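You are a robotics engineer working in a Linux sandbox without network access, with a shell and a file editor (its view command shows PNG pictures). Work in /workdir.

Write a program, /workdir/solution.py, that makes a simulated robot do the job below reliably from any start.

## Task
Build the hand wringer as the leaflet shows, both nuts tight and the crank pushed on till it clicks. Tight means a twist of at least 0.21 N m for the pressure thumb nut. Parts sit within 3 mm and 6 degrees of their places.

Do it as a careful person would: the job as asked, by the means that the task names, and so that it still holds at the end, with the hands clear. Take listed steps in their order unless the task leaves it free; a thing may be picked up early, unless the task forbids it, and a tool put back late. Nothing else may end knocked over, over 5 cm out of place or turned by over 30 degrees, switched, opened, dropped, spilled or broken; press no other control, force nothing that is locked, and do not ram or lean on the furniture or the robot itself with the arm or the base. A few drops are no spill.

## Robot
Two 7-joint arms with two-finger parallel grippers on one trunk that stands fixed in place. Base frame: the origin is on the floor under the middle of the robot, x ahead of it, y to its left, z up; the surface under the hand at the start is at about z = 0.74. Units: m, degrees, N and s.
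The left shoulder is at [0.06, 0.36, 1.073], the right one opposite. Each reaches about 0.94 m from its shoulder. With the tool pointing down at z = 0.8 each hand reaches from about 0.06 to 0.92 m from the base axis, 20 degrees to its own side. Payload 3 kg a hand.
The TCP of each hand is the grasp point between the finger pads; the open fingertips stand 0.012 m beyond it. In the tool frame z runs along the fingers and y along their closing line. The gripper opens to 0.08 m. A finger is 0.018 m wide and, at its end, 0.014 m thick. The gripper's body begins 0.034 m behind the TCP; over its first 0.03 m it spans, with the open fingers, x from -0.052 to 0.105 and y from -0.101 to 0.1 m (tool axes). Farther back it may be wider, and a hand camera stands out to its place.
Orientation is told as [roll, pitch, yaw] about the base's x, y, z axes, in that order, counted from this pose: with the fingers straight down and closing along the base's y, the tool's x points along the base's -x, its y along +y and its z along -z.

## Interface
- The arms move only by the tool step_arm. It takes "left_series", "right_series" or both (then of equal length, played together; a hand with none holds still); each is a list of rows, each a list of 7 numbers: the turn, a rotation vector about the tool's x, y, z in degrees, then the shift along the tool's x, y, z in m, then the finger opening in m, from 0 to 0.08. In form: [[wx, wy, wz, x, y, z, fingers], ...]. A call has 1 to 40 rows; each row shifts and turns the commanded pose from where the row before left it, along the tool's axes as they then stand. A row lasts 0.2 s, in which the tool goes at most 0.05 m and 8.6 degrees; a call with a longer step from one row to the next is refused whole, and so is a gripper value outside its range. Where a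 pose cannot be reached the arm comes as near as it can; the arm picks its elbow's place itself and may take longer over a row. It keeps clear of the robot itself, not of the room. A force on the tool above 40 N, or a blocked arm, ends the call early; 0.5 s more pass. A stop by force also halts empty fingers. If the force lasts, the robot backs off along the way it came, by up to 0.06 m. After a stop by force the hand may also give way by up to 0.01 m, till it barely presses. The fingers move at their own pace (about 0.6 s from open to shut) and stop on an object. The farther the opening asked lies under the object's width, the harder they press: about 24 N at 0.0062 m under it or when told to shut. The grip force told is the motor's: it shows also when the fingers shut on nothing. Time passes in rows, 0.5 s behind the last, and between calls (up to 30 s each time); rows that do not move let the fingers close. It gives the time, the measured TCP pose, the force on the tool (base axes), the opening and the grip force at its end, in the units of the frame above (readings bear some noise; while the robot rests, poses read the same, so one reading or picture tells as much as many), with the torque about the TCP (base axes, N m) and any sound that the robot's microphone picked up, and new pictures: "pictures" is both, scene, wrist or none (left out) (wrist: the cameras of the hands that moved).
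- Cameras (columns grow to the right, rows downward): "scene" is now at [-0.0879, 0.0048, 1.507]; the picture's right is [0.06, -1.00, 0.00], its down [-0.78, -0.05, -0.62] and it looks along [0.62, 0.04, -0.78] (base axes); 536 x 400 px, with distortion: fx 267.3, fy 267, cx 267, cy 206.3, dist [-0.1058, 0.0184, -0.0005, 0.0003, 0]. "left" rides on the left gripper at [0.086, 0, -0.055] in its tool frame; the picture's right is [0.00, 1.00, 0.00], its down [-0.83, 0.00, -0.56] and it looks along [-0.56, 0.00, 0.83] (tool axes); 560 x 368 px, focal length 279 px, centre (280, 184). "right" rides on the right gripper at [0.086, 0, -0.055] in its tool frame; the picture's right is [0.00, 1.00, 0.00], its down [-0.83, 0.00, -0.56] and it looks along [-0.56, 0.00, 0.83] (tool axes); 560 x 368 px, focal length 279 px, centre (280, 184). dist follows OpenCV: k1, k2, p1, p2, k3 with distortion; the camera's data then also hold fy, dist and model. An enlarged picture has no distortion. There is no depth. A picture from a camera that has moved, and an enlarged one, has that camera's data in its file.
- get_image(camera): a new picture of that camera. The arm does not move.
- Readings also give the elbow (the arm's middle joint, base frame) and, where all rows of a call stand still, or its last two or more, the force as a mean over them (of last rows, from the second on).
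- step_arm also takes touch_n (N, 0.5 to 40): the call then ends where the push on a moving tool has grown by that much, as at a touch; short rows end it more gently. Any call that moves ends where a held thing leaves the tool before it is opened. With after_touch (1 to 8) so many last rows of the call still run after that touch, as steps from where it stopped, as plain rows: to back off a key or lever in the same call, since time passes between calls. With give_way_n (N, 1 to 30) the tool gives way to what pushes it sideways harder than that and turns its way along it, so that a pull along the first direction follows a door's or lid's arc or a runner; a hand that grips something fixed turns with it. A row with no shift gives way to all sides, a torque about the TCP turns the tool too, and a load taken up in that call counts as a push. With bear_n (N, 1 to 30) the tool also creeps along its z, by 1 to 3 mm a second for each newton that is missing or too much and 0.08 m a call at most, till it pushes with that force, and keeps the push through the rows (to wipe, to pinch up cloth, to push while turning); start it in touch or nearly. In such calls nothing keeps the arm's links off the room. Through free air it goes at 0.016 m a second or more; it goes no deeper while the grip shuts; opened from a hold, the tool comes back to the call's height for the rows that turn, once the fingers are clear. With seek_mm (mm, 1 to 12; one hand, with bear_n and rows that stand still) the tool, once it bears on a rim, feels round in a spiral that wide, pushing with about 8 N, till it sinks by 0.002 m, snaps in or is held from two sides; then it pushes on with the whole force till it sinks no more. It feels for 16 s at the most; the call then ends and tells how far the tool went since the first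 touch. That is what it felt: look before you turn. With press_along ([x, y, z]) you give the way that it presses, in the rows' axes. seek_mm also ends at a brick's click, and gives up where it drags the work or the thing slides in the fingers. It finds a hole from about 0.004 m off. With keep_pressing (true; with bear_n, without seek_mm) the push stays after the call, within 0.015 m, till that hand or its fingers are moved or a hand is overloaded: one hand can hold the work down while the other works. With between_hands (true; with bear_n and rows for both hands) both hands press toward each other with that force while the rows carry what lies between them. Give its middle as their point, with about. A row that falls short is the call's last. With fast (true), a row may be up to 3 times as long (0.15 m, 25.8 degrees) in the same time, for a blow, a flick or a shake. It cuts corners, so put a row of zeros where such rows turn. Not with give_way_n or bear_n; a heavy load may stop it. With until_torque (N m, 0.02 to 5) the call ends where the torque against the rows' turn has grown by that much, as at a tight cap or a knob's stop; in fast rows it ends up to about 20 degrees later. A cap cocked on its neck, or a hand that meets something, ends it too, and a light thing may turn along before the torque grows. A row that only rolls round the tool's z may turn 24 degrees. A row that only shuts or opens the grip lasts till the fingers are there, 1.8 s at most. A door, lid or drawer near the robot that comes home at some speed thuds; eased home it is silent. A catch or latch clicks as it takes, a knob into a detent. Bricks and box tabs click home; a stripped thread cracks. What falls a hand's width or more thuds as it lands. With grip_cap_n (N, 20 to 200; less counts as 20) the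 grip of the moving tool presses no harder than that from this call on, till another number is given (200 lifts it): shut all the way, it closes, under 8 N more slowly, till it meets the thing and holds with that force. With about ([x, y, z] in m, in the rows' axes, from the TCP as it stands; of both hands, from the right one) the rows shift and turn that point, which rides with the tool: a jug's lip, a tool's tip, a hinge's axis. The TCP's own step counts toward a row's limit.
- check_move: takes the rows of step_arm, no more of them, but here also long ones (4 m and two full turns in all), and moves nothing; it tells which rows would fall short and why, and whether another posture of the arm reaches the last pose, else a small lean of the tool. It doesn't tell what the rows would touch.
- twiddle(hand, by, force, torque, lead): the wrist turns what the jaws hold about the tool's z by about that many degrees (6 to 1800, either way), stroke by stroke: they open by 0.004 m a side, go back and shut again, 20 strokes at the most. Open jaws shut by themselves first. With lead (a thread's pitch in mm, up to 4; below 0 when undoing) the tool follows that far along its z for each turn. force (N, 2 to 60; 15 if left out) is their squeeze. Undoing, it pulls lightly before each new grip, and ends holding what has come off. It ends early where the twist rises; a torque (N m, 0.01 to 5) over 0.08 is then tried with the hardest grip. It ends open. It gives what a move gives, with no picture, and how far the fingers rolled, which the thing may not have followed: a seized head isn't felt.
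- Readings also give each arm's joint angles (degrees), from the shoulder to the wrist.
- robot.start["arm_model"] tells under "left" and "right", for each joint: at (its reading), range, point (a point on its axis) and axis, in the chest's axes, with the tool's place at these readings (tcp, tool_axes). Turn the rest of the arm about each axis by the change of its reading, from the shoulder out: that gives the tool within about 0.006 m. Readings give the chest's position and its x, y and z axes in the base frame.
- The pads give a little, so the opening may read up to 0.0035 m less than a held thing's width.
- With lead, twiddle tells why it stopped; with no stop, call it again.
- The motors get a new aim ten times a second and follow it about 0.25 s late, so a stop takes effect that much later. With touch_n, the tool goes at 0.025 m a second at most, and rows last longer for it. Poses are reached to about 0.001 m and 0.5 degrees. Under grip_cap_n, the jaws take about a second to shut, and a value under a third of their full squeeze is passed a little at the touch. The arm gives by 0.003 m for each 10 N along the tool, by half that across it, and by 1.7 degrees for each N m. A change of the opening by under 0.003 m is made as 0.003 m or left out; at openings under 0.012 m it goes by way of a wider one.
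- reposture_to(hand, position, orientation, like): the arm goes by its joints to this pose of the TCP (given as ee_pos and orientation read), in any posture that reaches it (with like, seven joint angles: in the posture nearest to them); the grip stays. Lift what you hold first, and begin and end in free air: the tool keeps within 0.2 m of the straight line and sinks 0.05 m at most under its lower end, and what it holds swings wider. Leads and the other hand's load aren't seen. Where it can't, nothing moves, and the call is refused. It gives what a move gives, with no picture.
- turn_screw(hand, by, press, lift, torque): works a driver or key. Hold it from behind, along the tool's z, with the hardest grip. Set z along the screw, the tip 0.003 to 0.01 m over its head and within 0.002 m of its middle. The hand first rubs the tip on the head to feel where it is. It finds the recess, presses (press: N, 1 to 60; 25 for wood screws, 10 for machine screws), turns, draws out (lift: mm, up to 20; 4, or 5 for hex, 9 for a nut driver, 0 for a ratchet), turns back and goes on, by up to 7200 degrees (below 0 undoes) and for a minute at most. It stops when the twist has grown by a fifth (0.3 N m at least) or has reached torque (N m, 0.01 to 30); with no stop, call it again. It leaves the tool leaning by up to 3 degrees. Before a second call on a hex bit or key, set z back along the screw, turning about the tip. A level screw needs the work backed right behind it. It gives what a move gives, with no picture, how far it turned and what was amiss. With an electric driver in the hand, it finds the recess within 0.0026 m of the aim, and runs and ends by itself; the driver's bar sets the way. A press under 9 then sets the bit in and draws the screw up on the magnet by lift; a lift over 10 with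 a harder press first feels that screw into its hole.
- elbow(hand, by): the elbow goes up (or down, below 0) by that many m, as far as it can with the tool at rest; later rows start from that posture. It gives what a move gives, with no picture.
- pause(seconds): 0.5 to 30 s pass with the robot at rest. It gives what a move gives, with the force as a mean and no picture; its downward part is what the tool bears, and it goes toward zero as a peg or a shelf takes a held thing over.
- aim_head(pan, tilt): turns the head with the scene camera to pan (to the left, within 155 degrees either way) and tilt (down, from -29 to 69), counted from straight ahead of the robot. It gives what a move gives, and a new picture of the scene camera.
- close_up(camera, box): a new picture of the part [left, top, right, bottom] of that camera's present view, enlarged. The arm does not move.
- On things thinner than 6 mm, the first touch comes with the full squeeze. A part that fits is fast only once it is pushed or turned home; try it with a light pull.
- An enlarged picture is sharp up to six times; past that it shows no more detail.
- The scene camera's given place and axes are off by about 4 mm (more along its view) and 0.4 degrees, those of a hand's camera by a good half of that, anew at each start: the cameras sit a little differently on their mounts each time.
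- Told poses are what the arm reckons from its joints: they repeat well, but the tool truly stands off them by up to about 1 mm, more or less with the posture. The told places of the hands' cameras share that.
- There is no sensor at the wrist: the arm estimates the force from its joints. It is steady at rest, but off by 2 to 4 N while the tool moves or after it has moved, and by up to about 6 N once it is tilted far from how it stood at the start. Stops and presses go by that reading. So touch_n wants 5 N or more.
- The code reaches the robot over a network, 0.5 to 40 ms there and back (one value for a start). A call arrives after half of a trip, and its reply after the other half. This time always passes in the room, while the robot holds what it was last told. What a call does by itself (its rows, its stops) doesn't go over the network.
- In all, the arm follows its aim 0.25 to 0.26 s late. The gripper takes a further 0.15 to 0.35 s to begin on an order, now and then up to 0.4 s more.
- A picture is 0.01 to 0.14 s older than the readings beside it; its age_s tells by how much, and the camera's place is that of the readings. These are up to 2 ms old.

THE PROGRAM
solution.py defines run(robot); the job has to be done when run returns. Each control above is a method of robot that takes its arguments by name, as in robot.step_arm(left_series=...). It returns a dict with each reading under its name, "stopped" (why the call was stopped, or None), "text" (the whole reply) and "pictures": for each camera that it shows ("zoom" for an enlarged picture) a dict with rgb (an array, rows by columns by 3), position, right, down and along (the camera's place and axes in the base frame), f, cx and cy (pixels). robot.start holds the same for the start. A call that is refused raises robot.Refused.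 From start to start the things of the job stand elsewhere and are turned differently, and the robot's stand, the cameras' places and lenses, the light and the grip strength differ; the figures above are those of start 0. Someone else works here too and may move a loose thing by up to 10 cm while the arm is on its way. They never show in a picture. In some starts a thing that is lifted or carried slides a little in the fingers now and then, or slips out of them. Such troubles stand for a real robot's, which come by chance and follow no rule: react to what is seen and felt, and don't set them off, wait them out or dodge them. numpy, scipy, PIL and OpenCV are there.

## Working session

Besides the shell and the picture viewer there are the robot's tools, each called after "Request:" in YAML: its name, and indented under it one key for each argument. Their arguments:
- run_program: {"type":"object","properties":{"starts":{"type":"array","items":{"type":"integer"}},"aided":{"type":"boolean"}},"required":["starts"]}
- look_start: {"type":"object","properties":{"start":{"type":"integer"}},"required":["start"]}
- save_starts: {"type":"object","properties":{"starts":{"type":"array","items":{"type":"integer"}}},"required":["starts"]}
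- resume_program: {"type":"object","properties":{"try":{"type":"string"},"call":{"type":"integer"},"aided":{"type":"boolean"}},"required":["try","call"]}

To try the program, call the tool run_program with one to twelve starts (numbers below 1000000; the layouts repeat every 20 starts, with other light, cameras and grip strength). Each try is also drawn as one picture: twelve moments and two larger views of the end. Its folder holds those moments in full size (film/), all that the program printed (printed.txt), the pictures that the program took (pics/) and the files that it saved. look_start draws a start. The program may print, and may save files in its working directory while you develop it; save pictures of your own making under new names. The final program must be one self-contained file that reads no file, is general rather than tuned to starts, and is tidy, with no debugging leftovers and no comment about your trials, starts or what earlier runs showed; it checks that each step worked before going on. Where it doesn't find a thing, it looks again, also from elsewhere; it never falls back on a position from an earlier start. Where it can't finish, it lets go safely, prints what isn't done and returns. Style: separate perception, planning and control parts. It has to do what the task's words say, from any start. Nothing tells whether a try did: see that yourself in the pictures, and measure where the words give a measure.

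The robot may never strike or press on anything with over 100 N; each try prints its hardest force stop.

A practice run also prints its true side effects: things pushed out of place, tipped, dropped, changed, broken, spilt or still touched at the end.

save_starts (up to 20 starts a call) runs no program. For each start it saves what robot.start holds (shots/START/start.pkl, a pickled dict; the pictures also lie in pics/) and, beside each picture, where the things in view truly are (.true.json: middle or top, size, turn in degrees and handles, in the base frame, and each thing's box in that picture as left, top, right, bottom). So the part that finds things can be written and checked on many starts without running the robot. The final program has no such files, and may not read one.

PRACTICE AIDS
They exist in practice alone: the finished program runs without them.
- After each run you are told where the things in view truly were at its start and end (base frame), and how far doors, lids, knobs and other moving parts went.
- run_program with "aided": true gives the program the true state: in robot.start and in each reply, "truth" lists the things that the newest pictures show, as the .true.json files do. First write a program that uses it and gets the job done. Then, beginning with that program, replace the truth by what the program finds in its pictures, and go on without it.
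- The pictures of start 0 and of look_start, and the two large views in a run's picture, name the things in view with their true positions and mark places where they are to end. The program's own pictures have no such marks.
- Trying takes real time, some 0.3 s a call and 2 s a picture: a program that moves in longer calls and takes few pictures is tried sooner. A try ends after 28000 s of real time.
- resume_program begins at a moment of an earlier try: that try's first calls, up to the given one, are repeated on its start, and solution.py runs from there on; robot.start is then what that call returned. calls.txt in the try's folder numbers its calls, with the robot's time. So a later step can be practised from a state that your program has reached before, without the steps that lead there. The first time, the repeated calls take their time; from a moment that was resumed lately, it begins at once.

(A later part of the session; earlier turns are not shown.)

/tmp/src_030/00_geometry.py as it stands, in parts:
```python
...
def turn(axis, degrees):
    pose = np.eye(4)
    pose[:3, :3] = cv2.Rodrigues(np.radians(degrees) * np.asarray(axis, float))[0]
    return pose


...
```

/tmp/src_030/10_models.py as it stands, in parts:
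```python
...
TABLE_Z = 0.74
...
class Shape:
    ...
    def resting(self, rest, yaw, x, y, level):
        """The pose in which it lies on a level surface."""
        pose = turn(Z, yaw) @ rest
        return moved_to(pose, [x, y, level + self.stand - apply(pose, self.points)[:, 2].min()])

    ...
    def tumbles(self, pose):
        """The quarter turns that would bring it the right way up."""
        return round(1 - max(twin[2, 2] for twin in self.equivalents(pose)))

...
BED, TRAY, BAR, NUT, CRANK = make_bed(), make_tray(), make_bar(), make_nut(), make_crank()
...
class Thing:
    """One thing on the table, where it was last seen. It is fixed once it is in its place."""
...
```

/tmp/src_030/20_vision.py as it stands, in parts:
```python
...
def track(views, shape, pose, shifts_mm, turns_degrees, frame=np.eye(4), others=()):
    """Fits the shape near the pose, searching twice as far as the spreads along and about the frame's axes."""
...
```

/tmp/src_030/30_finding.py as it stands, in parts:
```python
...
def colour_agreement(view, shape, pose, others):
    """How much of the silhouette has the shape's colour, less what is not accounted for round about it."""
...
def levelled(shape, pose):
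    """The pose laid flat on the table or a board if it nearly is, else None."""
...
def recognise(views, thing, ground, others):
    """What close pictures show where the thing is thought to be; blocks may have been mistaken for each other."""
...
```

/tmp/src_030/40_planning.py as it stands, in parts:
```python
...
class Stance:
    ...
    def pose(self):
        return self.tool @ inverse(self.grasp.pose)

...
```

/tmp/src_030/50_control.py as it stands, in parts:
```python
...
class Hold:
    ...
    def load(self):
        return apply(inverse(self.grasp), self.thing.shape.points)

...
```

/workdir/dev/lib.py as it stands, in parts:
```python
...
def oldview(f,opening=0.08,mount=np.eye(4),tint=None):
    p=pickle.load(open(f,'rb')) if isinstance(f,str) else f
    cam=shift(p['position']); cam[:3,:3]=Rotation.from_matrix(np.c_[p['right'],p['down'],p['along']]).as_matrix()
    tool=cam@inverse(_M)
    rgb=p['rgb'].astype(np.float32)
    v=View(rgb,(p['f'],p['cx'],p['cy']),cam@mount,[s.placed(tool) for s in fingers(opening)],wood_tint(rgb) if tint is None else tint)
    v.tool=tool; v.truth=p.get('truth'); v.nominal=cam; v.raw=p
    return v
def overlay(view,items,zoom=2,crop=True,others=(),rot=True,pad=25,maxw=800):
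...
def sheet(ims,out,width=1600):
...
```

```bash
cd /workdir; cat src/20_vision.py; cat dev/lib.py; grep -n "NUT" src/10_models.py
```

```text
# ---------------------------------------------------------------- perception: pictures and model fits

def colour_features(rgb):
    logs = np.log(cv2.GaussianBlur(rgb, (0, 0), 0.8) + 4)
    return np.dstack([logs[..., 0] - logs[..., 1], logs[..., 1] - logs[..., 2], logs.mean(2)])


def likeness(features, colour):
    mean, spread = np.float32(colour[0]), np.float32(colour[1])
    return np.exp(-0.5 * np.sum(((features - mean[:features.shape[2]]) / spread[:features.shape[2]]) ** 2, 2))


def gradient_products(rgb):
    logs = np.log(cv2.GaussianBlur(rgb, (0, 0), 1.0) + 25)
    gx, gy = (cv2.Sobel(logs, cv2.CV_32F, *order) / 8 for order in ((1, 0), (0, 1)))
    return np.sum(gx * gx, 2), np.sum(gx * gy, 2), np.sum(gy * gy, 2)


def wood_tint(rgb):
    """The hue of the table's wood in a picture that shows much of it."""
    features = colour_features(rgb)[::4, ::4]
    red, yellow, light = features.transpose(2, 0, 1)
    woody = (red > 0.06) & (red < 0.35) & (yellow > 0.14) & (yellow < 0.5) & (light > 4.5)
    return np.median(features[woody], 0)[:2] if woody.any() else np.float32([0.16, 0.27])


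class View:
    """A picture with its camera's pose; blinds are the solids of the hand in front of it."""

    def __init__(self, rgb, lens, camera, blinds, tint):
        self.rgb, self.camera, self.blinds, self.tint = rgb.astype(np.float32), camera, blinds, tint
        self.f, self.centre = lens[0], np.array(lens[1:]) - 0.5
        self.eye = camera[:3, 3]
        self.extent = np.array(rgb.shape[1::-1])
        self.cache = {}

    def remount(self, correction):
        self.camera = self.camera @ correction
        self.eye = self.camera[:3, 3]

    def cover(self, solids):
        """Counts these solids among those that stand in front of the picture."""
        self.blinds, self.cache = [*self.blinds, *solids], {}

    def cached(self, key, make):
        """Keeps the layers that were used last."""
        value = self.cache.pop(key) if key in self.cache else make()
        self.cache = {**dict(list(self.cache.items())[-9:]), key: value}
        return value

    def to_camera(self, points):
        return (points - self.eye) @ self.camera[:3, :3]

    def project(self, points):
        local = self.to_camera(points)
        return self.f * local[..., :2] / np.maximum(local[..., 2:], 1e-3) + self.centre

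    def shows(self, pixels, border=2):
        return np.all((pixels >= border) & (pixels < self.extent - 1 - border), -1)

    def pixels_per_metre(self, point):
        return self.f / max(0.03, self.to_camera(point)[2])

    def normals(self, points, tangents):
        along = unit(self.project(points + 1e-4 * tangents) - self.project(points))
        return np.c_[-along[:, 1], along[:, 0]]

    def silhouette(self, solids, grown=0):
        """A mask of the pixels that the solids cover."""
        mask = np.zeros(self.rgb.shape[:2], np.uint8)
        for solid in solids:
            points = solid.surface(solid.half.max())
            points = points[self.to_camera(points)[:, 2] > 0.01]
            if len(points) > 2:
                cv2.fillConvexPoly(mask, cv2.convexHull(np.round(self.project(points)).astype(np.int32)), 1)
        return cv2.dilate(mask, np.ones((2 * grown + 1,) * 2, np.uint8)) > 0

    @property
    def clear(self):
        """Where the fingers do not cover the picture."""
        return self.cached("clear", lambda: ~self.silhouette(self.blinds, 3))

    @property
    def features(self):
        """Colours relative to the wood, with the uneven light taken out."""
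        def make():
            features = colour_features(self.rgb) - np.float32([*self.tint, 0])
            small = features[::8, ::8]
            wood, blue = (likeness(small[..., :2], colour) * self.clear[::8, ::8] for colour in (WOOD, BLUE))
            light, weight = wood * small[..., 2] + blue * (small[..., 2] - BLUE[0][2]), wood + blue
            overall = (light.sum() + 5.0) / (weight.sum() + 1)
            light, weight = (cv2.GaussianBlur(a.astype(np.float32), (0, 0), 6) for a in (light, weight))
            features[..., 2] -= cv2.resize((light + 0.02 * overall) / (weight + 0.02), tuple(self.extent))
            return features
        return self.cached("features", make)

    def colour_map(self, colour):
        """How likely each pixel has this colour rather than that of the table or a board."""
        def make():
            ground = self.cached("ground", lambda: [likeness(self.features, c) for c in (WOOD, BLUE)])
            own = likeness(self.features, colour)
            others = sum(g for g, c in zip(ground, (WOOD, BLUE)) if c is not colour)
            return (own / (own + others + 0.04) * self.clear).astype(np.float32)
        return self.cached(colour, make)

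    @property
    def detail(self):
        """How much the surroundings of each pixel have edges that run more than one way (0 to 1)."""
        def make():
            xx, xy, yy = (cv2.GaussianBlur(a * self.clear, (0, 0), 10) for a in gradient_products(self.rgb))
            weaker = np.maximum(xx + yy - np.hypot(xx - yy, 2 * xy), 0) / 2
            return weaker / (weaker + 0.025 ** 2)
        return self.cached("detail", make)

    def edge_maps(self, corner, far_corner, pooling):
        """Edge strength in eight directions over a part of the picture, pooled and blurred."""
        xx, xy, yy = gradient_products(self.rgb[corner[1]:far_corner[1], corner[0]:far_corner[0]])
        power = np.hypot(xx - yy, 2 * xy)
        strength, direction = power / (power + 0.035 ** 2), np.arctan2(2 * xy, xx - yy) * np.float32(4 / np.pi)
        maps = []
        for index in range(8):
            layer = strength * np.clip(1.6 - np.abs((direction - index + 4) % 8 - 4), 0, 1)
            layer = cv2.dilate(layer, np.ones((pooling | 1,) * 2, np.uint8))
            maps.append(cv2.GaussianBlur(layer[pooling // 2::pooling, pooling // 2::pooling], (0, 0), 0.7))
        return np.array(maps)

    def find_edges(self, pixels, normals, reach, white):
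        """Offset along each normal to the likeliest edge within reach, and its strength (0 to 1).

        Round a white thing, an edge across which the picture grows whiter counts less.
        """
        step = max(0.5, reach / 12)
        offsets = step * np.arange(-int(reach / step) - 3, int(reach / step) + 4)
        blur = max(0.7, round(step))
        smooth = self.cached(("smooth", blur), lambda: cv2.GaussianBlur(self.rgb, (0, 0), blur))
        lines = pixels[:, None] + offsets[:, None] * normals[:, None]
        sideways = np.c_[normals[:, 1], -normals[:, 0]][:, None]
        profile = sum(cv2.remap(smooth, (lines + k * sideways).astype(np.float32), None, cv2.INTER_LINEAR,
                                borderMode=cv2.BORDER_REPLICATE) for k in (-1.2, 0, 1.2)) / 3
        slope = np.linalg.norm(profile[:, 4:] - profile[:, :-4], axis=2) / (4 * step)
        before, peak, after = slope[:, :-2], slope[:, 1:-1], slope[:, 2:]
        contrast = peak * max(1.0, step) / (profile[:, 3:-3].mean(2) + 25)
        strength = contrast ** 2 / (contrast ** 2 + 0.04 ** 2) * ((peak >= before) & (peak > after))
        if white:
            whiteness = profile.min(2) - 2.5 * np.ptp(profile, axis=2)
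            strength *= np.where(whiteness[:, 5:-1] < whiteness[:, 1:-5], 1, 0.6)
        best = np.argmax(strength * contrast ** 0.25 * np.exp(-0.5 * (offsets[3:-3] / (0.7 * reach)) ** 2), 1)
        chosen = np.arange(len(best)), best
        fraction = 0.5 * (before - after)[chosen] / np.minimum((before - 2 * peak + after)[chosen], -1e-6)
        return offsets[3:-3][best] + step * np.clip(fraction, -0.5, 0.5), strength[chosen]


def visible_outline(view, shape, pose, others=()):
    points, tangents = shape.outline(pose, view.eye)
    seen = view.shows(view.project(points), 4) & ~hidden(points, view.eye, (*view.blinds, *others), 0.4 * MM)
    return points[seen], tangents[seen]


def colour_probes(view, shape, pose, margin, shares=(0.45, 0.8)):
    """Points that show within the coloured solid's silhouette, and others just round it."""
    points = apply(pose, shape.hull)
    rim = points[cv2.convexHull(view.project(points).astype(np.float32), returnPoints=False).ravel()]
    rim = polyline(np.vstack([rim, rim[:1]]) / MM, shape.size / MM / 10)
    middle, sight = rim[:, :3].mean(0), unit(rim[:, :3] - view.eye)
    outward = unit(np.cross(rim[:, 3:], sight))
    outward *= np.sign(np.sum(outward * (rim[:, :3] - middle), 1))[:, None]
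    inside = np.vstack([middle + share * (rim[:, :3] - middle) for share in shares])
    return inside, rim[:, :3] + margin * outward


def scan(view, shape, poses, shifts, tolerance, colour_weight=1.0, others=()):
    """For each pose the shift that matches the picture best: a list of (score, pose), best first."""
    scale = view.pixels_per_metre(poses[0][:3, 3])
    pooling = max(1, round(tolerance * scale / 1.5))
    corners = np.vstack([apply(pose, thinned(shape.points, 60)) for pose in poses])
    reach = np.linalg.norm(shifts, axis=1).max() * scale * 1.3 + 6 * pooling + 10
    corner = np.clip(view.project(corners).min(0) - reach, 0, view.extent - 1).astype(int)
    far_corner = np.clip(view.project(corners).max(0) + reach, 0, view.extent).astype(int)
    if np.any(far_corner - corner < 4 * pooling):
        return []
    edges = view.edge_maps(corner, far_corner, pooling)
    pooled = np.s_[corner[1] + pooling // 2:far_corner[1]:pooling, corner[0] + pooling // 2:far_corner[0]:pooling]
    clear = np.pad(view.clear[pooled], 1).astype(np.float32)
    colour = np.pad(view.colour_map(shape.colour)[pooled], 1) if colour_weight else clear
    edges = np.pad(edges, ((0, 0), (1, 1), (1, 1))) * clear
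    offsets = (shifts @ view.camera[:3, :3]).astype(np.float32)[:, None]
    origin = ((view.centre - corner - pooling // 2) / pooling + 1.5).astype(np.float32)

    def mean_at(layers, points, first=0):
        local = view.to_camera(points).astype(np.float32) + offsets
        zoom = np.float32(view.f / pooling) / np.maximum(local[..., 2], 0.01)
        column = np.clip((local[..., 0] * zoom + origin[0]).astype(np.int32), 0, clear.shape[1] - 1)
        row = np.clip((local[..., 1] * zoom + origin[1]).astype(np.int32), 0, clear.shape[0] - 1)
        index = row * clear.shape[1] + column
        return layers.take(index + first * clear.size).sum(1) / (clear.take(index).sum(1) + 0.1 * len(points))

    results = []
    for pose in poses:
        points, tangents = shape.outline(pose, view.eye)
        seen = np.flatnonzero(~hidden(points, view.eye, others))
        distinct = np.unique(np.round(view.project(points[seen]) / pooling) @ [1, 1e4], return_index=True)[1]
        seen = thinned(seen[np.sort(distinct)], 160)
        points, tangents = points[seen], tangents[seen]
        if len(points) < 10:
            continue
        normals = view.normals(points, tangents)
        score = mean_at(edges, points, np.round(np.arctan2(normals[:, 1], normals[:, 0]) * 8 / np.pi).astype(int) % 8)
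        if colour_weight:
            inside, outside = colour_probes(view, shape, pose, 0.8 * tolerance + 1.5 * MM)
            score = score + colour_weight * (mean_at(colour, inside) - 0.7 * mean_at(colour, outside))
        results.append((float(score.max()), shift(shifts[score.argmax()]) @ pose))
    return sorted(results, key=lambda result: -result[0])


def stiffness(shifts_mm, turns_degrees, frame=np.eye(4)):
    """Weights that hold a fit to its prior, from the spreads along and about the frame's axes."""
    spreads = np.r_[np.broadcast_to(shifts_mm, 3) * MM, np.radians(np.broadcast_to(turns_degrees, 3))]
    axes = np.kron(np.eye(2), frame[:3, :3])
    return axes @ np.diag(spreads ** -2.0) @ axes.T


@dataclass(eq=False)
class Fit:
    """A fitted pose; support is the share of its edges found, weights its inverse covariance."""
    pose: np.ndarray
    support: float = 0.0
    count: int = 0
    weights: np.ndarray = None


def refine(views, shape, pose, hold, reach, prior=None, others=(), white=False):
    """Draws the model's edges onto those in the pictures, starting within reach (m) of them."""
    prior = pose if prior is None else prior
    for share in (1.0, 0.7, 0.45, 0.25, 0.1, 0.0):
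        slopes, misses, trusts, scales = [], [], [], []
        for view in views:
            points, tangents = visible_outline(view, shape, pose, others)
            if len(points) < 5:
                continue
            scale = view.pixels_per_metre(pose[:3, 3])
            pixels_reach = max(share * reach * scale, 2.5, 0.6 * MM * scale)
            normals, local = view.normals(points, tangents), view.to_camera(points)
            miss, strength = view.find_edges(view.project(points), normals, pixels_reach, white)
            across = np.c_[normals, -np.sum(normals * local[:, :2], 1) / local[:, 2]] * view.f / local[:, 2:]
            across = across @ view.camera[:3, :3].T
            slopes.append(np.c_[across, np.cross(points - pose[:3, 3], across)])
            misses.append(miss)
            trusts.append(strength)
            scales.append(np.full(len(miss), pixels_reach / 3))
        if not slopes:
            return Fit(pose)
        slopes, misses, trusts, scales = map(np.concatenate, (slopes, misses, trusts, scales))
        step, off = np.zeros(6), difference(pose, prior)
        for widening in (3, 1.5, 1, 1):
            weight = trusts / (1 + ((misses - slopes @ step) / (widening * scales)) ** 2) ** 2 / (1.5 * scales) ** 2
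            weights = slopes.T @ (slopes * weight[:, None])
            step = np.linalg.solve(weights + hold, slopes.T @ (weight * misses) - hold @ off)
        pose = nudged(pose, step)
    found = trusts * np.exp(-0.5 * ((misses - slopes @ step) / (1.5 * scales)) ** 2)
    return Fit(pose, float(found.mean()), len(found), weights)


def track(views, shape, pose, shifts_mm, turns_degrees, frame=np.eye(4), others=()):
    """Fits the shape near the pose, searching twice as far as the spreads along and about the frame's axes."""
    windows = 2 * MM * np.broadcast_to(shifts_mm, 3)
    tolerance = max(MM, windows.max() / 8)
    shifts = grid(*[steps(-w, w, tolerance) if w > 2.5 * MM else [0] for w in windows]) @ frame[:3, :3].T
    loosest = np.argmax(turns_degrees)
    swing, step = 2 * turns_degrees[loosest], np.degrees(3 * tolerance / shape.size)
    poses = [turned(pose, frame[:3, loosest], a) for a in (steps(-swing, swing, step) if swing > step else [0])]
    starts = [pose] + [start for _, start in scan(views[0], shape, poses, shifts, tolerance, 0, others)[:2]]
    hold = stiffness(shifts_mm, turns_degrees, frame)
    fits = [refine(views, shape, start, hold, 1.5 * tolerance, pose, others, shape is TRAY) for start in starts]
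    return max(fits, key=lambda fit: fit.support + 0.03 * (fit is fits[0]))


def tempered(view, shape, seen, expected, pivot):
    """The seen pose drawn toward the expected one in depth and about the pivot axis, as far as they agree otherwise."""
    middle = visible_outline(view, shape, seen)[0].mean(0)
    sight, change = unit(middle - view.eye), expected @ inverse(seen)
    offset, swing = apply(change, middle) - middle, difference(change, np.eye(4))[3:] @ pivot
    aside = np.linalg.norm(np.cross(offset, sight))
    trust = 0.85 / (1 + (aside / (1.5 * MM)) ** 4 + (swing * shape.size / (4.5 * MM)) ** 4)
    return nudged(shift(middle), trust * np.r_[(offset @ sight) * sight, swing * pivot]) @ shift(-middle) @ seen


def over(place, seen, eye):
    """The seen pose slid along the line of sight, where a picture tells least, to stand over or on the place."""
    sight, offset = unit(seen[:3, 3] - eye), (seen - place)[:3, 3]
    slide = -(offset[:2] @ sight[:2]) / (sight[:2] @ sight[:2] + 0.06)
    return shift(np.clip(slide, -5 * MM, 5 * MM) * sight) @ seen


def hand_eye(views, bed):
    """The correction to a camera's told pose that makes its pictures of the bed agree, and the bed's pose."""
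    fits = [track([view], BED, bed, (6, 6, 4), (0.4, 0.4, 1.5)) for view in views]
    pairs = [(view, refine([view], BED, fit.pose, stiffness(6, 2), 2 * MM)) for view, fit in zip(views, fits)]
    pairs = [(view, fit) for view, fit in pairs if fit.support > 0.55]
    arm_error = inverse(stiffness(0.5, 0.08))
    roots = [np.linalg.cholesky(inverse(inverse(fit.weights + np.eye(6)) + arm_error)).T for _, fit in pairs]
    spreads = np.r_[np.array([3, 3, 4]) * MM, np.radians([0.3, 0.3, 0.3]), np.array([10, 10, 0.5]) * MM, np.radians(3)]

    def unpack(scaled):
        values = scaled * spreads
        return nudged(np.eye(4), values[:6]), nudged(bed, np.r_[values[6:9], 0, 0, values[9]])

    def misfit(scaled):
        correction, pose = unpack(scaled)
        return np.concatenate([root @ difference(view.camera @ correction @ inverse(view.camera) @ fit.pose, pose)
                               for (view, fit), root in zip(pairs, roots)] + [scaled])

    return unpack(least_squares(misfit, np.zeros(10), loss="soft_l1", f_scale=2).x) if len(pairs) > 1 else None


import glob,pickle,sys,os,time
_src=''.join(open(f).read() for f in sorted(glob.glob('/workdir/src/*.py')))
open('/tmp/_sol.py','w').write(_src)
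exec(compile(_src,'/tmp/_sol.py','exec'))
np.set_printoptions(precision=2,suppress=True,linewidth=170)
R0_=np.diag([-1.,1,-1])
_al=unit(np.array([-0.562,0,0.827])); _M=shift([0.086,0,-0.055]); _M[:3,:3]=np.c_[Y,np.cross(_al,Y),_al]
def oldview(f,opening=0.08,mount=np.eye(4),tint=None):
    p=pickle.load(open(f,'rb')) if isinstance(f,str) else f
    cam=shift(p['position']); cam[:3,:3]=Rotation.from_matrix(np.c_[p['right'],p['down'],p['along']]).as_matrix()
    tool=cam@inverse(_M)
    rgb=p['rgb'].astype(np.float32)
    v=View(rgb,(p['f'],p['cx'],p['cy']),cam@mount,[s.placed(tool) for s in fingers(opening)],wood_tint(rgb) if tint is None else tint)
    v.tool=tool; v.truth=p.get('truth'); v.nominal=cam; v.raw=p
    return v
def overlay(view,items,zoom=2,crop=True,others=(),rot=True,pad=25,maxw=800):
    allp=[view.project(visible_outline(view,s,p,others)[0]) for s,p in items]
    a=np.vstack(allp) if allp else np.zeros((0,2))
    lo,hi=np.array([0,0]),view.extent
    if crop and len(a): lo=np.clip(a.min(0)-pad,0,None).astype(int); hi=np.minimum(a.max(0)+pad,view.extent).astype(int)
    zoom=min(zoom,maxw/max(hi-lo))
    im=cv2.resize((255*(view.rgb[lo[1]:hi[1],lo[0]:hi[0],::-1]/255)**0.75).clip(0,255).astype(np.uint8),None,fx=zoom,fy=zoom,interpolation=cv2.INTER_CUBIC)
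    for u in (a-lo+0.5)*zoom-0.5: cv2.circle(im,tuple(np.round(u*16).astype(int)),14,(255,255,0),-1,cv2.LINE_AA,4)
    return np.ascontiguousarray(im[::-1,::-1]) if rot else im
def sheet(ims,out,width=1600):
    rows=[[]]
    for i in ims:
        if sum(j.shape[1] for j in rows[-1])+i.shape[1]>width and rows[-1]: rows.append([])
        rows[-1].append(i)
    W=max(sum(j.shape[1] for j in r) for r in rows)
    S=np.zeros((sum(max(j.shape[0] for j in r) for r in rows),W,3),np.uint8);y=0
    for r in rows:
        x=0
        for j in r: S[y:y+j.shape[0],x:x+j.shape[1]]=j;x+=j.shape[1]
        y+=max(j.shape[0] for j in r)
    cv2.imwrite(out,S)
def mmdeg(d): return np.r_[d[:3]*1e3,np.degrees(d[3:])]
NAMES={'wringer bed':BED,'lower bearing block':LOWER,'middle bearing block':MIDDLE,'top bearing block':UPPER,'rubber buffer':BUFFER,'drip tray':TRAY,'cream drive roller':DRIVE_ROLLER,'red top roller':TOP_ROLLER,'top bar':BAR,'pressure thumb nut':NUT,'crank':CRANK}
WANT={BED:1,LOWER:2,MIDDLE:2,UPPER:2,BUFFER:2,TRAY:1,DRIVE_ROLLER:1,TOP_ROLLER:1,BAR:1,NUT:2,CRANK:1}
def truth_of(s):
    import json
    out=[]
    for f in glob.glob(f'/workdir/shots/{s%20}/pics/*.true.json'):
        d=json.load(open(f))
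        for t in (d if isinstance(d,list) else d.get('things',d)):
            if t['name'] in NAMES and not any(o['name']==t['name'] and o['centre']==t['centre'] for o in out): out.append(t)
    return out
def centre_of(t):
    p=apply(t.pose,t.shape.points); 
    if t.shape is BED: return t.pose[:3,3]+[0,0,.075]
    return apply(t.pose,(t.shape.points.min(0)+t.shape.points.max(0))/2)
def loadview(f):
    p=pickle.load(open(f,'rb'))
    v=View(cv2.imdecode(p['png'],1),p['lens'],p['camera'],[Solid(*b) for b in p['blinds']],p['tint']); v.raw=p
    return v
214:BED, TRAY, BAR, NUT, CRANK = make_bed(), make_tray(), make_bar(), make_nut(), make_crank()
225:KIT = {BED: 1, BAR: 1, TOP_ROLLER: 1, NUT: 2, CRANK: 1, UPPER: 2, BUFFER: 2, TRAY: 1, DRIVE_ROLLER: 1,
313:    nuts = [Seat(NUT, at_mm(end * ROD_X, end * ROD_Y, 143), 13 * MM, 10.5 * MM) for end in (-1, 1)]
```

```bash
cd /workdir/runs/031_start106/pics; python3 ../../../dev/mont.py /tmp/a.png 5 -s 0.56 $(ls | grep -E 'png' | awk -F_ '$1>=885 && $1<=935' | sort -n ) 942_left.png 947_right.png; sed -n 60,232p /workdir/src/10_models.py
```

```text
    twins: list = field(default_factory=lambda: [np.eye(4), turn(Z, 180)])
    axis: np.ndarray = None
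    stand: float = 0.0

    def __post_init__(self):
        self.edges = np.vstack(self.edges)
        surfaces = [solid.surface(max(6, 2 * self.spacing) * MM) for solid in self.solids]
        self.points = np.vstack(surfaces)
        self.core = np.vstack([0.75 * points + 0.25 * points.mean(0) for points in surfaces])
        self.size = float(np.ptp(self.points, axis=0).max())
        self.hull = self.solids[0].surface(self.size / 3)

    def resting(self, rest, yaw, x, y, level):
        """The pose in which it lies on a level surface."""
        pose = turn(Z, yaw) @ rest
        return moved_to(pose, [x, y, level + self.stand - apply(pose, self.points)[:, 2].min()])

    def outline(self, pose, eye):
        """Points and tangents of the edges that show from the eye."""
        seen_from = apply(inverse(pose), eye)
        edges = np.vstack([self.edges] + [s.flanks(seen_from, self.spacing * MM) for s in self.solids if s.round])
        edges = edges[~hidden(edges[:, :3], seen_from, self.solids)]
        return apply(pose, edges[:, :3]), edges[:, 3:] @ pose[:3, :3].T

    def nearest_twin(self, pose, reference):
        """Of the poses in which it looks the same, the one turned least from the reference."""
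        poses = [pose @ twin for twin in self.twins]
        if self.axis is not None:
            poses = [p @ turn(self.axis, np.degrees(difference(inverse(p) @ reference, np.eye(4))[3:] @ self.axis))
                     for p in poses]
        return min(poses, key=lambda p: angle(p, reference))

    @cached_property
    def attitudes(self):
        """All the different ways of lying on the table: pairs of a rest and a yaw."""
        step = 12 if self.size < 0.1 else 5
        result = []
        for rest in self.rests:
            span = next(yaw for yaw in (step, 180, 360) if self.looks_alike(turn(Z, yaw) @ rest, rest))
            result += [(rest, yaw) for yaw in range(0, span, step)]
        return result

    def leaning(self, pose, most):
        """The resting pose tipped about its two level axes, by so many steps in all."""
        extents = np.ptp(self.points, axis=0)
        first, second = (index for index in range(3) if abs(pose[2, index]) < 0.5)
        strides = np.minimum(15, np.degrees(0.02 / extents[[second, first]]))
        counts = grid(*[range(-most, most + 1)] * 2)
        return [pose @ turn(np.eye(3)[first], a) @ turn(np.eye(3)[second], b)
                for a, b in counts[np.abs(counts).sum(1) <= most] * strides]

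    def equivalents(self, pose):
        """Poses in which it looks the same, a round thing spun in steps from where its y axis is level."""
        poses = [pose @ twin for twin in self.twins]
        if self.axis is None:
            return poses
        return [p @ turn(self.axis, heading(np.array([p[2, :3] @ np.cross(self.axis, Y), -p[2, 1]])) + spin)
                for p in poses for spin in range(0, 360, 15)]

    def tumbles(self, pose):
        """The quarter turns that would bring it the right way up."""
        return round(1 - max(twin[2, 2] for twin in self.equivalents(pose)))

    def looks_alike(self, pose, other, within=1.0):
        return angle(self.nearest_twin(pose, other), other) < within


FLIPS = [np.eye(4), turn(Z, 180), turn(X, 180), turn(Y, 180)]


def make_block(name, colour, thickness, height, grooves):
    """A block with x across its thickness; grooves lists its grooved faces (+1 top, -1 bottom)."""
    half, top, edges = thickness / 2, height / 2, []
    for face in (-1, 1):
        z, gap = face * top, 7.3 if face in grooves else 0
        for side in (-1, 1):
            edges += [polyline([(-half, side * 27, z), (half, side * 27, z)], 1.5),
                      polyline([(face * half, side * 27, -top), (face * half, side * 27, top)], 1.5),
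                      arc((0, side * ROD_Y, z), X, Y, HOLE, 1.2)]
            edges += [polyline([(x, side * gap, z), (x, side * 27, z)], 1.5) for x in (-half, half)]
            if gap:
                edges += [polyline([(-half, side * gap, z), (half, side * gap, z)], 3),
                          arc((side * half, 0, z), Y, -face * Z, 6, 1.5, 180)]
    either_way_up = len(grooves) != 1
    rests = [np.eye(4), turn(Y, 90), turn(X, 90)] + ([] if either_way_up else [turn(X, 180)])
    return Shape(name, colour, [box((-half, half), (-27, 27), (-top, top))], edges, 1.5, rests,
                 FLIPS if either_way_up else FLIPS[:2])


def make_roller(name, colour, long_end):
    """A roller along x, its longer shaft toward +x."""
    solids = [cylinder((-66, 0, 0), (66, 0, 0), 18)]
    edges = []
    for side, end in ((-1, 109), (1, long_end)):
        solids += [cylinder((side * 66, 0, 0), (side * 88, 0, 0), 8),
                   cylinder((side * 88, 0, 0), (side * (end - 0.5), 0, 0), 4.9)]
        edges += [arc((side * x, 0, 0), Y, Z, r, 1.0) for x, r in ((67.8, 16.8), (88, 7.9), (end - 0.2, 4.2))]
    return Shape(name, colour, solids, edges, 3, twins=FLIPS[:2 if long_end == 109 else 1], axis=X)


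def make_bed():
    """The bed, with its origin on the table under its middle and the tall rods at (+, +) and (-, -)."""
    slab = (-114.6, 114.6), (-49.6, 49.6), (4.8, 19.1)
    solids, edges = [box(*slab)], box_edges(*slab, 3)
    for x, y in grid((-ROD_X, ROD_X), (-ROD_Y, ROD_Y)):
        top, tip, taper = (TALL_ROD, 3, 1) if x * y > 0 else (SHORT_ROD, 2, 5)
        solids.append(cylinder((x, y, BED_TOP), (x, y, top - taper), 3.9))
        edges.append(arc((x, y, top + 0.2), X, Y, tip, 1.0))
    return Shape("bed", GREEN, solids, edges, 3, stand=4.8 * MM)


def make_tray():
    """The tray; its edges run anticlockwise, so that their normals in a picture point outward."""
    edges = []
    for side, z in grid((-1, 1), (7.3, -4.5)):
        edges += [polyline([(side * 63, side * 27.8, z), (-side * 63, side * 27.8, z)], 3),
                  polyline([(side * 69.8, -side * 21, z), (side * 69.8, side * 21, z)], 1.0)]
    body = box((-69.8, 69.8), (-27.8, 27.8), (-4.5, 7.3))
    return Shape("drip tray", WHITE, [body], edges, 3, stand=3 * MM)


def make_bar():
    slab = (-111.8, 111.8), (-26.9, 26.9), (-5.9, 5.9)
    holes = [arc(centre, X, Y, HOLE, 1.0) for centre in grid((-ROD_X, ROD_X), (-ROD_Y, ROD_Y), (-6, 6))]
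    return Shape("top bar", GREEN, [box(*slab)], box_edges(*slab, 3) + holes, 3, twins=FLIPS)


def make_nut():
    """A knurled disc with a boss under it."""
    solids = [cylinder((0, 0, -3), (0, 0, 7), 14.9), cylinder((0, 0, -7), (0, 0, -3), 8.6)]
    edges = [arc((0, 0, z), X, Y, r, gap) for r, z, gap in
             ((4.3, 7, 0.5), (14.9, 7, 1), (14.9, -3, 1), (8.6, -7, 1), (4.3, -7, 0.5))]
    return Shape("thumb nut", BRASS, solids, edges, 1.0, [np.eye(4), turn(X, 90), turn(X, 180)], [np.eye(4)], Z)


def make_crank():
    """The crank, with its origin in the middle of the handle and the hub's mouth toward -x."""
    hub = -CRANK_THROW
    solids = [cylinder((-18.5, 0, 0), (18.5, 0, 0), 10.5), cylinder((-53.5, hub, 0), (-23.9, hub, 0), 10.4),
              box((-29.3, -23.9), (hub, 0), (-6.5, 6.5)), cylinder((-29.3, 0, 0), (-23.9, 0, 0), 8)]
    rims = (-53.5, hub, 10.4), (-53.5, hub, 5.4), (-23.9, hub, 10.4), (-29.3, 0, 8), (-18.5, 0, 10.5), (18.5, 0, 10.5)
    edges = [arc((x, y, 0), Y, Z, radius, 1.2) for x, y, radius in rims]
    edges += [polyline([(x, hub + 9, z), (x, -6, z)], 1.5) for x, z in grid((-29.3, -23.9), (-6.5, 6.5))]
    return Shape("crank", ORANGE, solids, edges, 1.5, [np.eye(4), turn(X, 180)], [np.eye(4)])


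def make_leaflet():
    """The leaning card, its origin at the middle of its foot; it faces -x."""
    lean, ranges = turn(Y, 32), ((0, 2), (-211, 211), (0, 322))
    edges = np.vstack(box_edges(*ranges, 5))
    edges = np.c_[apply(lean, edges[:, :3]), edges[:, 3:] @ lean[:3, :3].T]
    return Shape("leaflet", PAPER, [box(*ranges).placed(lean)], [edges], 5, twins=[np.eye(4)])


BED, TRAY, BAR, NUT, CRANK = make_bed(), make_tray(), make_bar(), make_nut(), make_crank()
LEAFLET = make_leaflet()
LOWER = make_block("lower bearing block", GREY, 17.8, 38, (1,))
MIDDLE = make_block("middle bearing block", TAN, 18, 36, (-1, 1))
UPPER = make_block("top bearing block", BROWN, 18, 18, (-1,))
BUFFER = make_block("rubber buffer", BLACK, 17.9, 12, ())
SQUEEZED = {BUFFER: make_block("rubber buffer", BLACK, 17.3, 12, ())}
DRIVE_ROLLER = make_roller("cream drive roller", CREAM, 125)
TOP_ROLLER = make_roller("red top roller", RED, 109)
BLOCKS = (LOWER, MIDDLE, UPPER, BUFFER)
ROLLERS = (DRIVE_ROLLER, TOP_ROLLER)
KIT = {BED: 1, BAR: 1, TOP_ROLLER: 1, NUT: 2, CRANK: 1, UPPER: 2, BUFFER: 2, TRAY: 1, DRIVE_ROLLER: 1,
       MIDDLE: 2, LOWER: 2}

# The hand in its tool frame.
HAND_BODY = [box((-21, 21), (-102, 102), (-52, -34)), box((-26, 30), (-104, 104), (-106, -52)),
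             box((-52, -26), (-45, 45), (-94, -54)), box((72, 112), (-15, 15), (-88, -48)),
             box((30, 72), (-7, 7), (-100, -70)), box((-25, 25), (-95, 95), (-165, -106)),
             cylinder((0, 0, -165), (0, 0, -106), 45), cylinder((0, 0, -300), (0, 0, -165), 55)]
```

View /tmp/a.png

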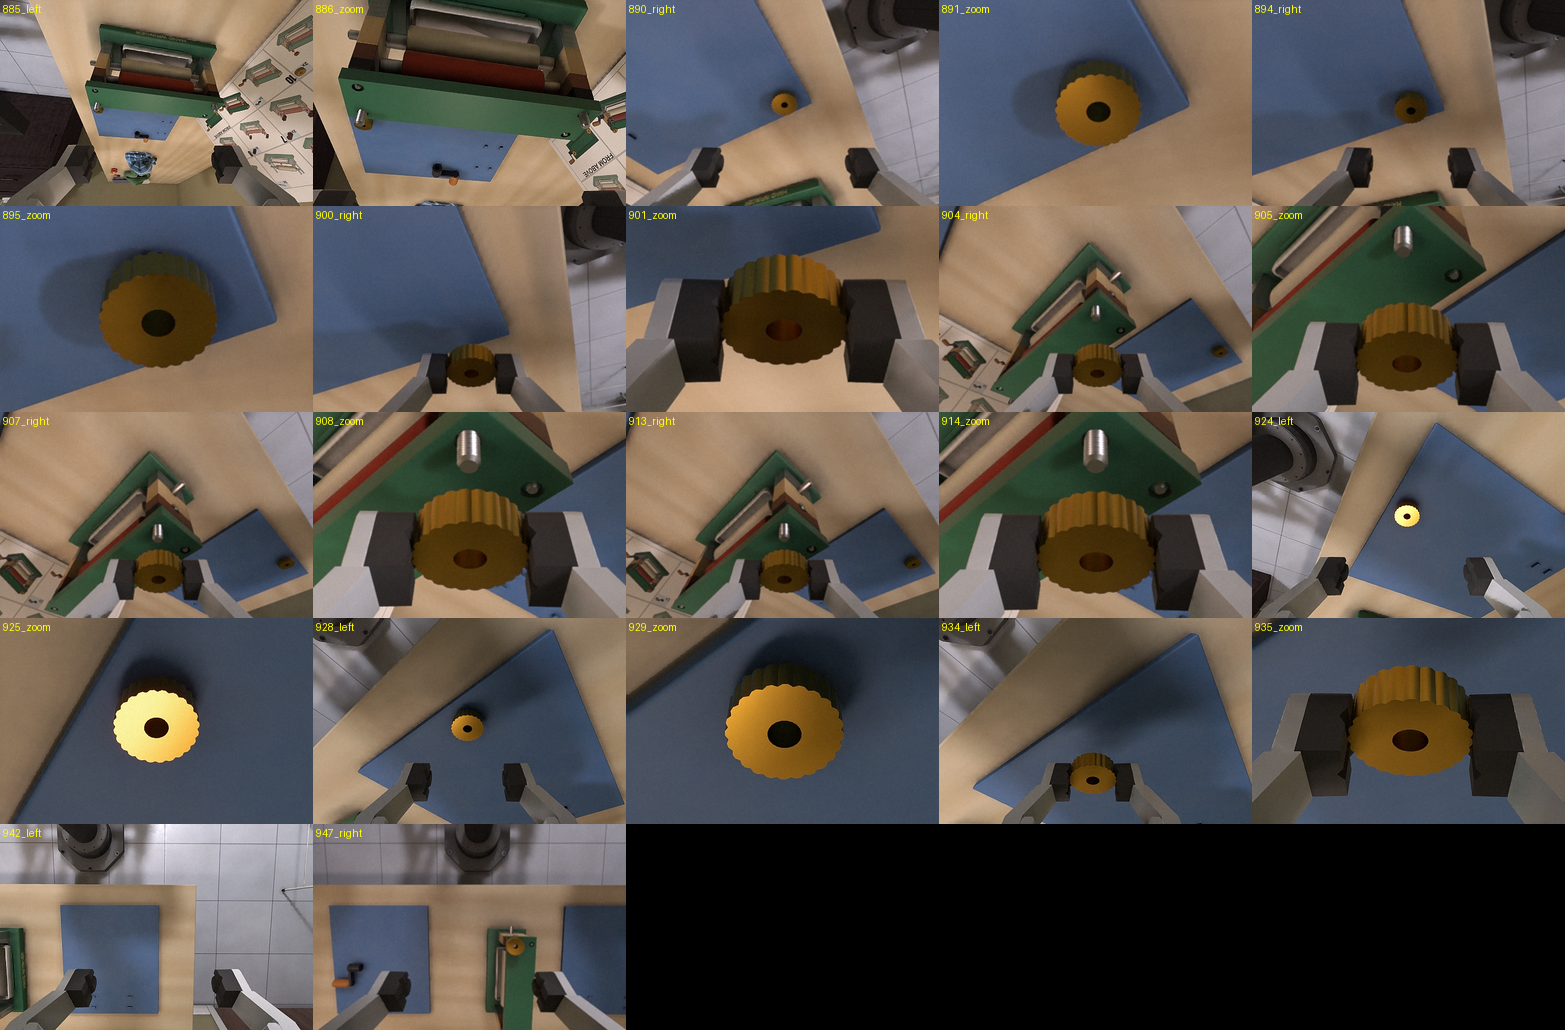

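```bash
cd /workdir; sed -n 880,890p runs/031_start106/calls.txt; sed -n 1,58p src/10_models.py | grep -n -E "BRASS|WOOD|BLUE"; cat > /tmp/nq.py <<'EOF'
exec(open('/workdir/dev/lib.py').read())
import json
from PIL import Image
def pv(run,n,opening=0.08,tint=None):
    f=glob.glob(f'/workdir/runs/{run}/pics/{n:03d}_*.png')[0]
    p=json.load(open(f[:-4]+'.json')); p['rgb']=np.array(Image.open(f).convert('RGB'))
    return oldview(p,opening,tint=tint)
def mosaic_tint(run,n):
    return pv(run,n).tint
class G(Ground):
    def __init__(s): s.boards=[]
def centre_guess(v,level):
    ray=v.camera[:3,2]; c=(v.extent/2-v.centre)/v.f
    d=v.camera[:3,:3]@np.r_[c,1]
    return v.eye+d*(level-v.eye[2])/d[2]
if __name__=='__main__':
    run='031_start107'
    tints={'right':mosaic_tint(run,1015),'left':mosaic_tint(run,1010)}
    ims=[]
    for n,h,op in [(751,'right',.08),(756,'right',.049),(771,'right',.049),(719,'right',.049),(674,'right',.049),(998,'left',.08),(1004,'right',.08),(1036,'left',.08),(1042,'right',.08),(946,'right',.08),(951,'right',.049),(965,'right',.049),(980,'right',.049)]:
        v=pv(run,n,op,tints[h]); c=centre_guess(v,TABLE_Z+.007)
        th=Thing(NUT,NUT.resting(turn(X,180),0,c[0],c[1],TABLE_Z))
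        t=time.time(); f=recognise([v],th,G(),[])
        fit=track([v],NUT,f.pose,(2,2,.6),(.3,.3,2.5))
        print(n,'q %.2f'%f.quality,'tumbles',NUT.tumbles(f.pose),'lev',levelled(NUT,f.pose) is not None,'supp %.2f'%fit.support,fit.count,'col %.2f'%colour_agreement(v,NUT,f.pose,[]),f.pose[:3,3].round(3),'%.1fs'%(time.time()-t))
        ims.append(overlay(v,[(NUT,f.pose)],zoom=1.5,rot=False,maxw=390))
    sheet(ims,'/tmp/a.png')
EOF
timeout 200 python3 /tmp/nq.py
```

```text
880 1266.7 s step_arm
881 1267.4 s step_arm
882 1267.4 s close_up
883 1268.9 s step_arm
884 1270.2 s step_arm
885 1272.7 s step_arm
886 1278.1 s reposture_to
887 1278.8 s reposture_to
888 1282.3 s step_arm
889 1283.0 s step_arm
890 1283.1 s close_up
14:WOOD = ((0.0, 0.0, 0.0), (0.04, 0.065, 0.35))
15:BLUE = ((-0.5, -0.58, -0.5), (0.17, 0.14, 0.5))
21:BRASS = ((0.2, 0.95, -0.7), (0.13, 0.3, 0.7))
751 q 0.93 tumbles 0 lev True supp 0.67 217 col 0.75 [ 0.73 -0.28  0.75] 0.4s
756 q 0.97 tumbles 0 lev False supp 0.76 197 col 0.51 [ 0.74 -0.29  0.75] 2.7s
771 q 0.89 tumbles 0 lev True supp 0.75 199 col 0.30 [ 0.73 -0.28  0.75] 4.7s
719 q 1.07 tumbles 0 lev True supp 0.78 162 col 0.89 [ 0.44 -0.43  0.75] 0.4s
674 q 1.08 tumbles 0 lev True supp 0.77 160 col 0.90 [ 0.46 -0.45  0.75] 0.4s
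998 q 0.84 tumbles 2 lev True supp 0.70 278 col 0.59 [0.63 0.1  0.75] 4.9s
1004 q 0.92 tumbles 0 lev True supp 0.70 217 col 0.63 [0.63 0.09 0.75] 0.4s
1036 q 0.84 tumbles 2 lev True supp 0.70 278 col 0.60 [0.63 0.1  0.75] 5.1s
1042 q 0.90 tumbles 0 lev True supp 0.68 217 col 0.63 [0.63 0.09 0.75] 4.7s
946 q 0.90 tumbles 0 lev True supp 0.63 217 col 0.81 [ 0.69 -0.12  0.75] 0.4s
951 q 0.99 tumbles 2 lev True supp 0.82 278 col 0.73 [ 0.69 -0.12  0.75] 0.4s
965 q 1.03 tumbles 2 lev True supp 0.83 274 col 0.71 [ 0.69 -0.12  0.75] 0.4s
980 q 1.00 tumbles 2 lev True supp 0.83 279 col 0.81 [ 0.69 -0.12  0.75] 0.4s
```

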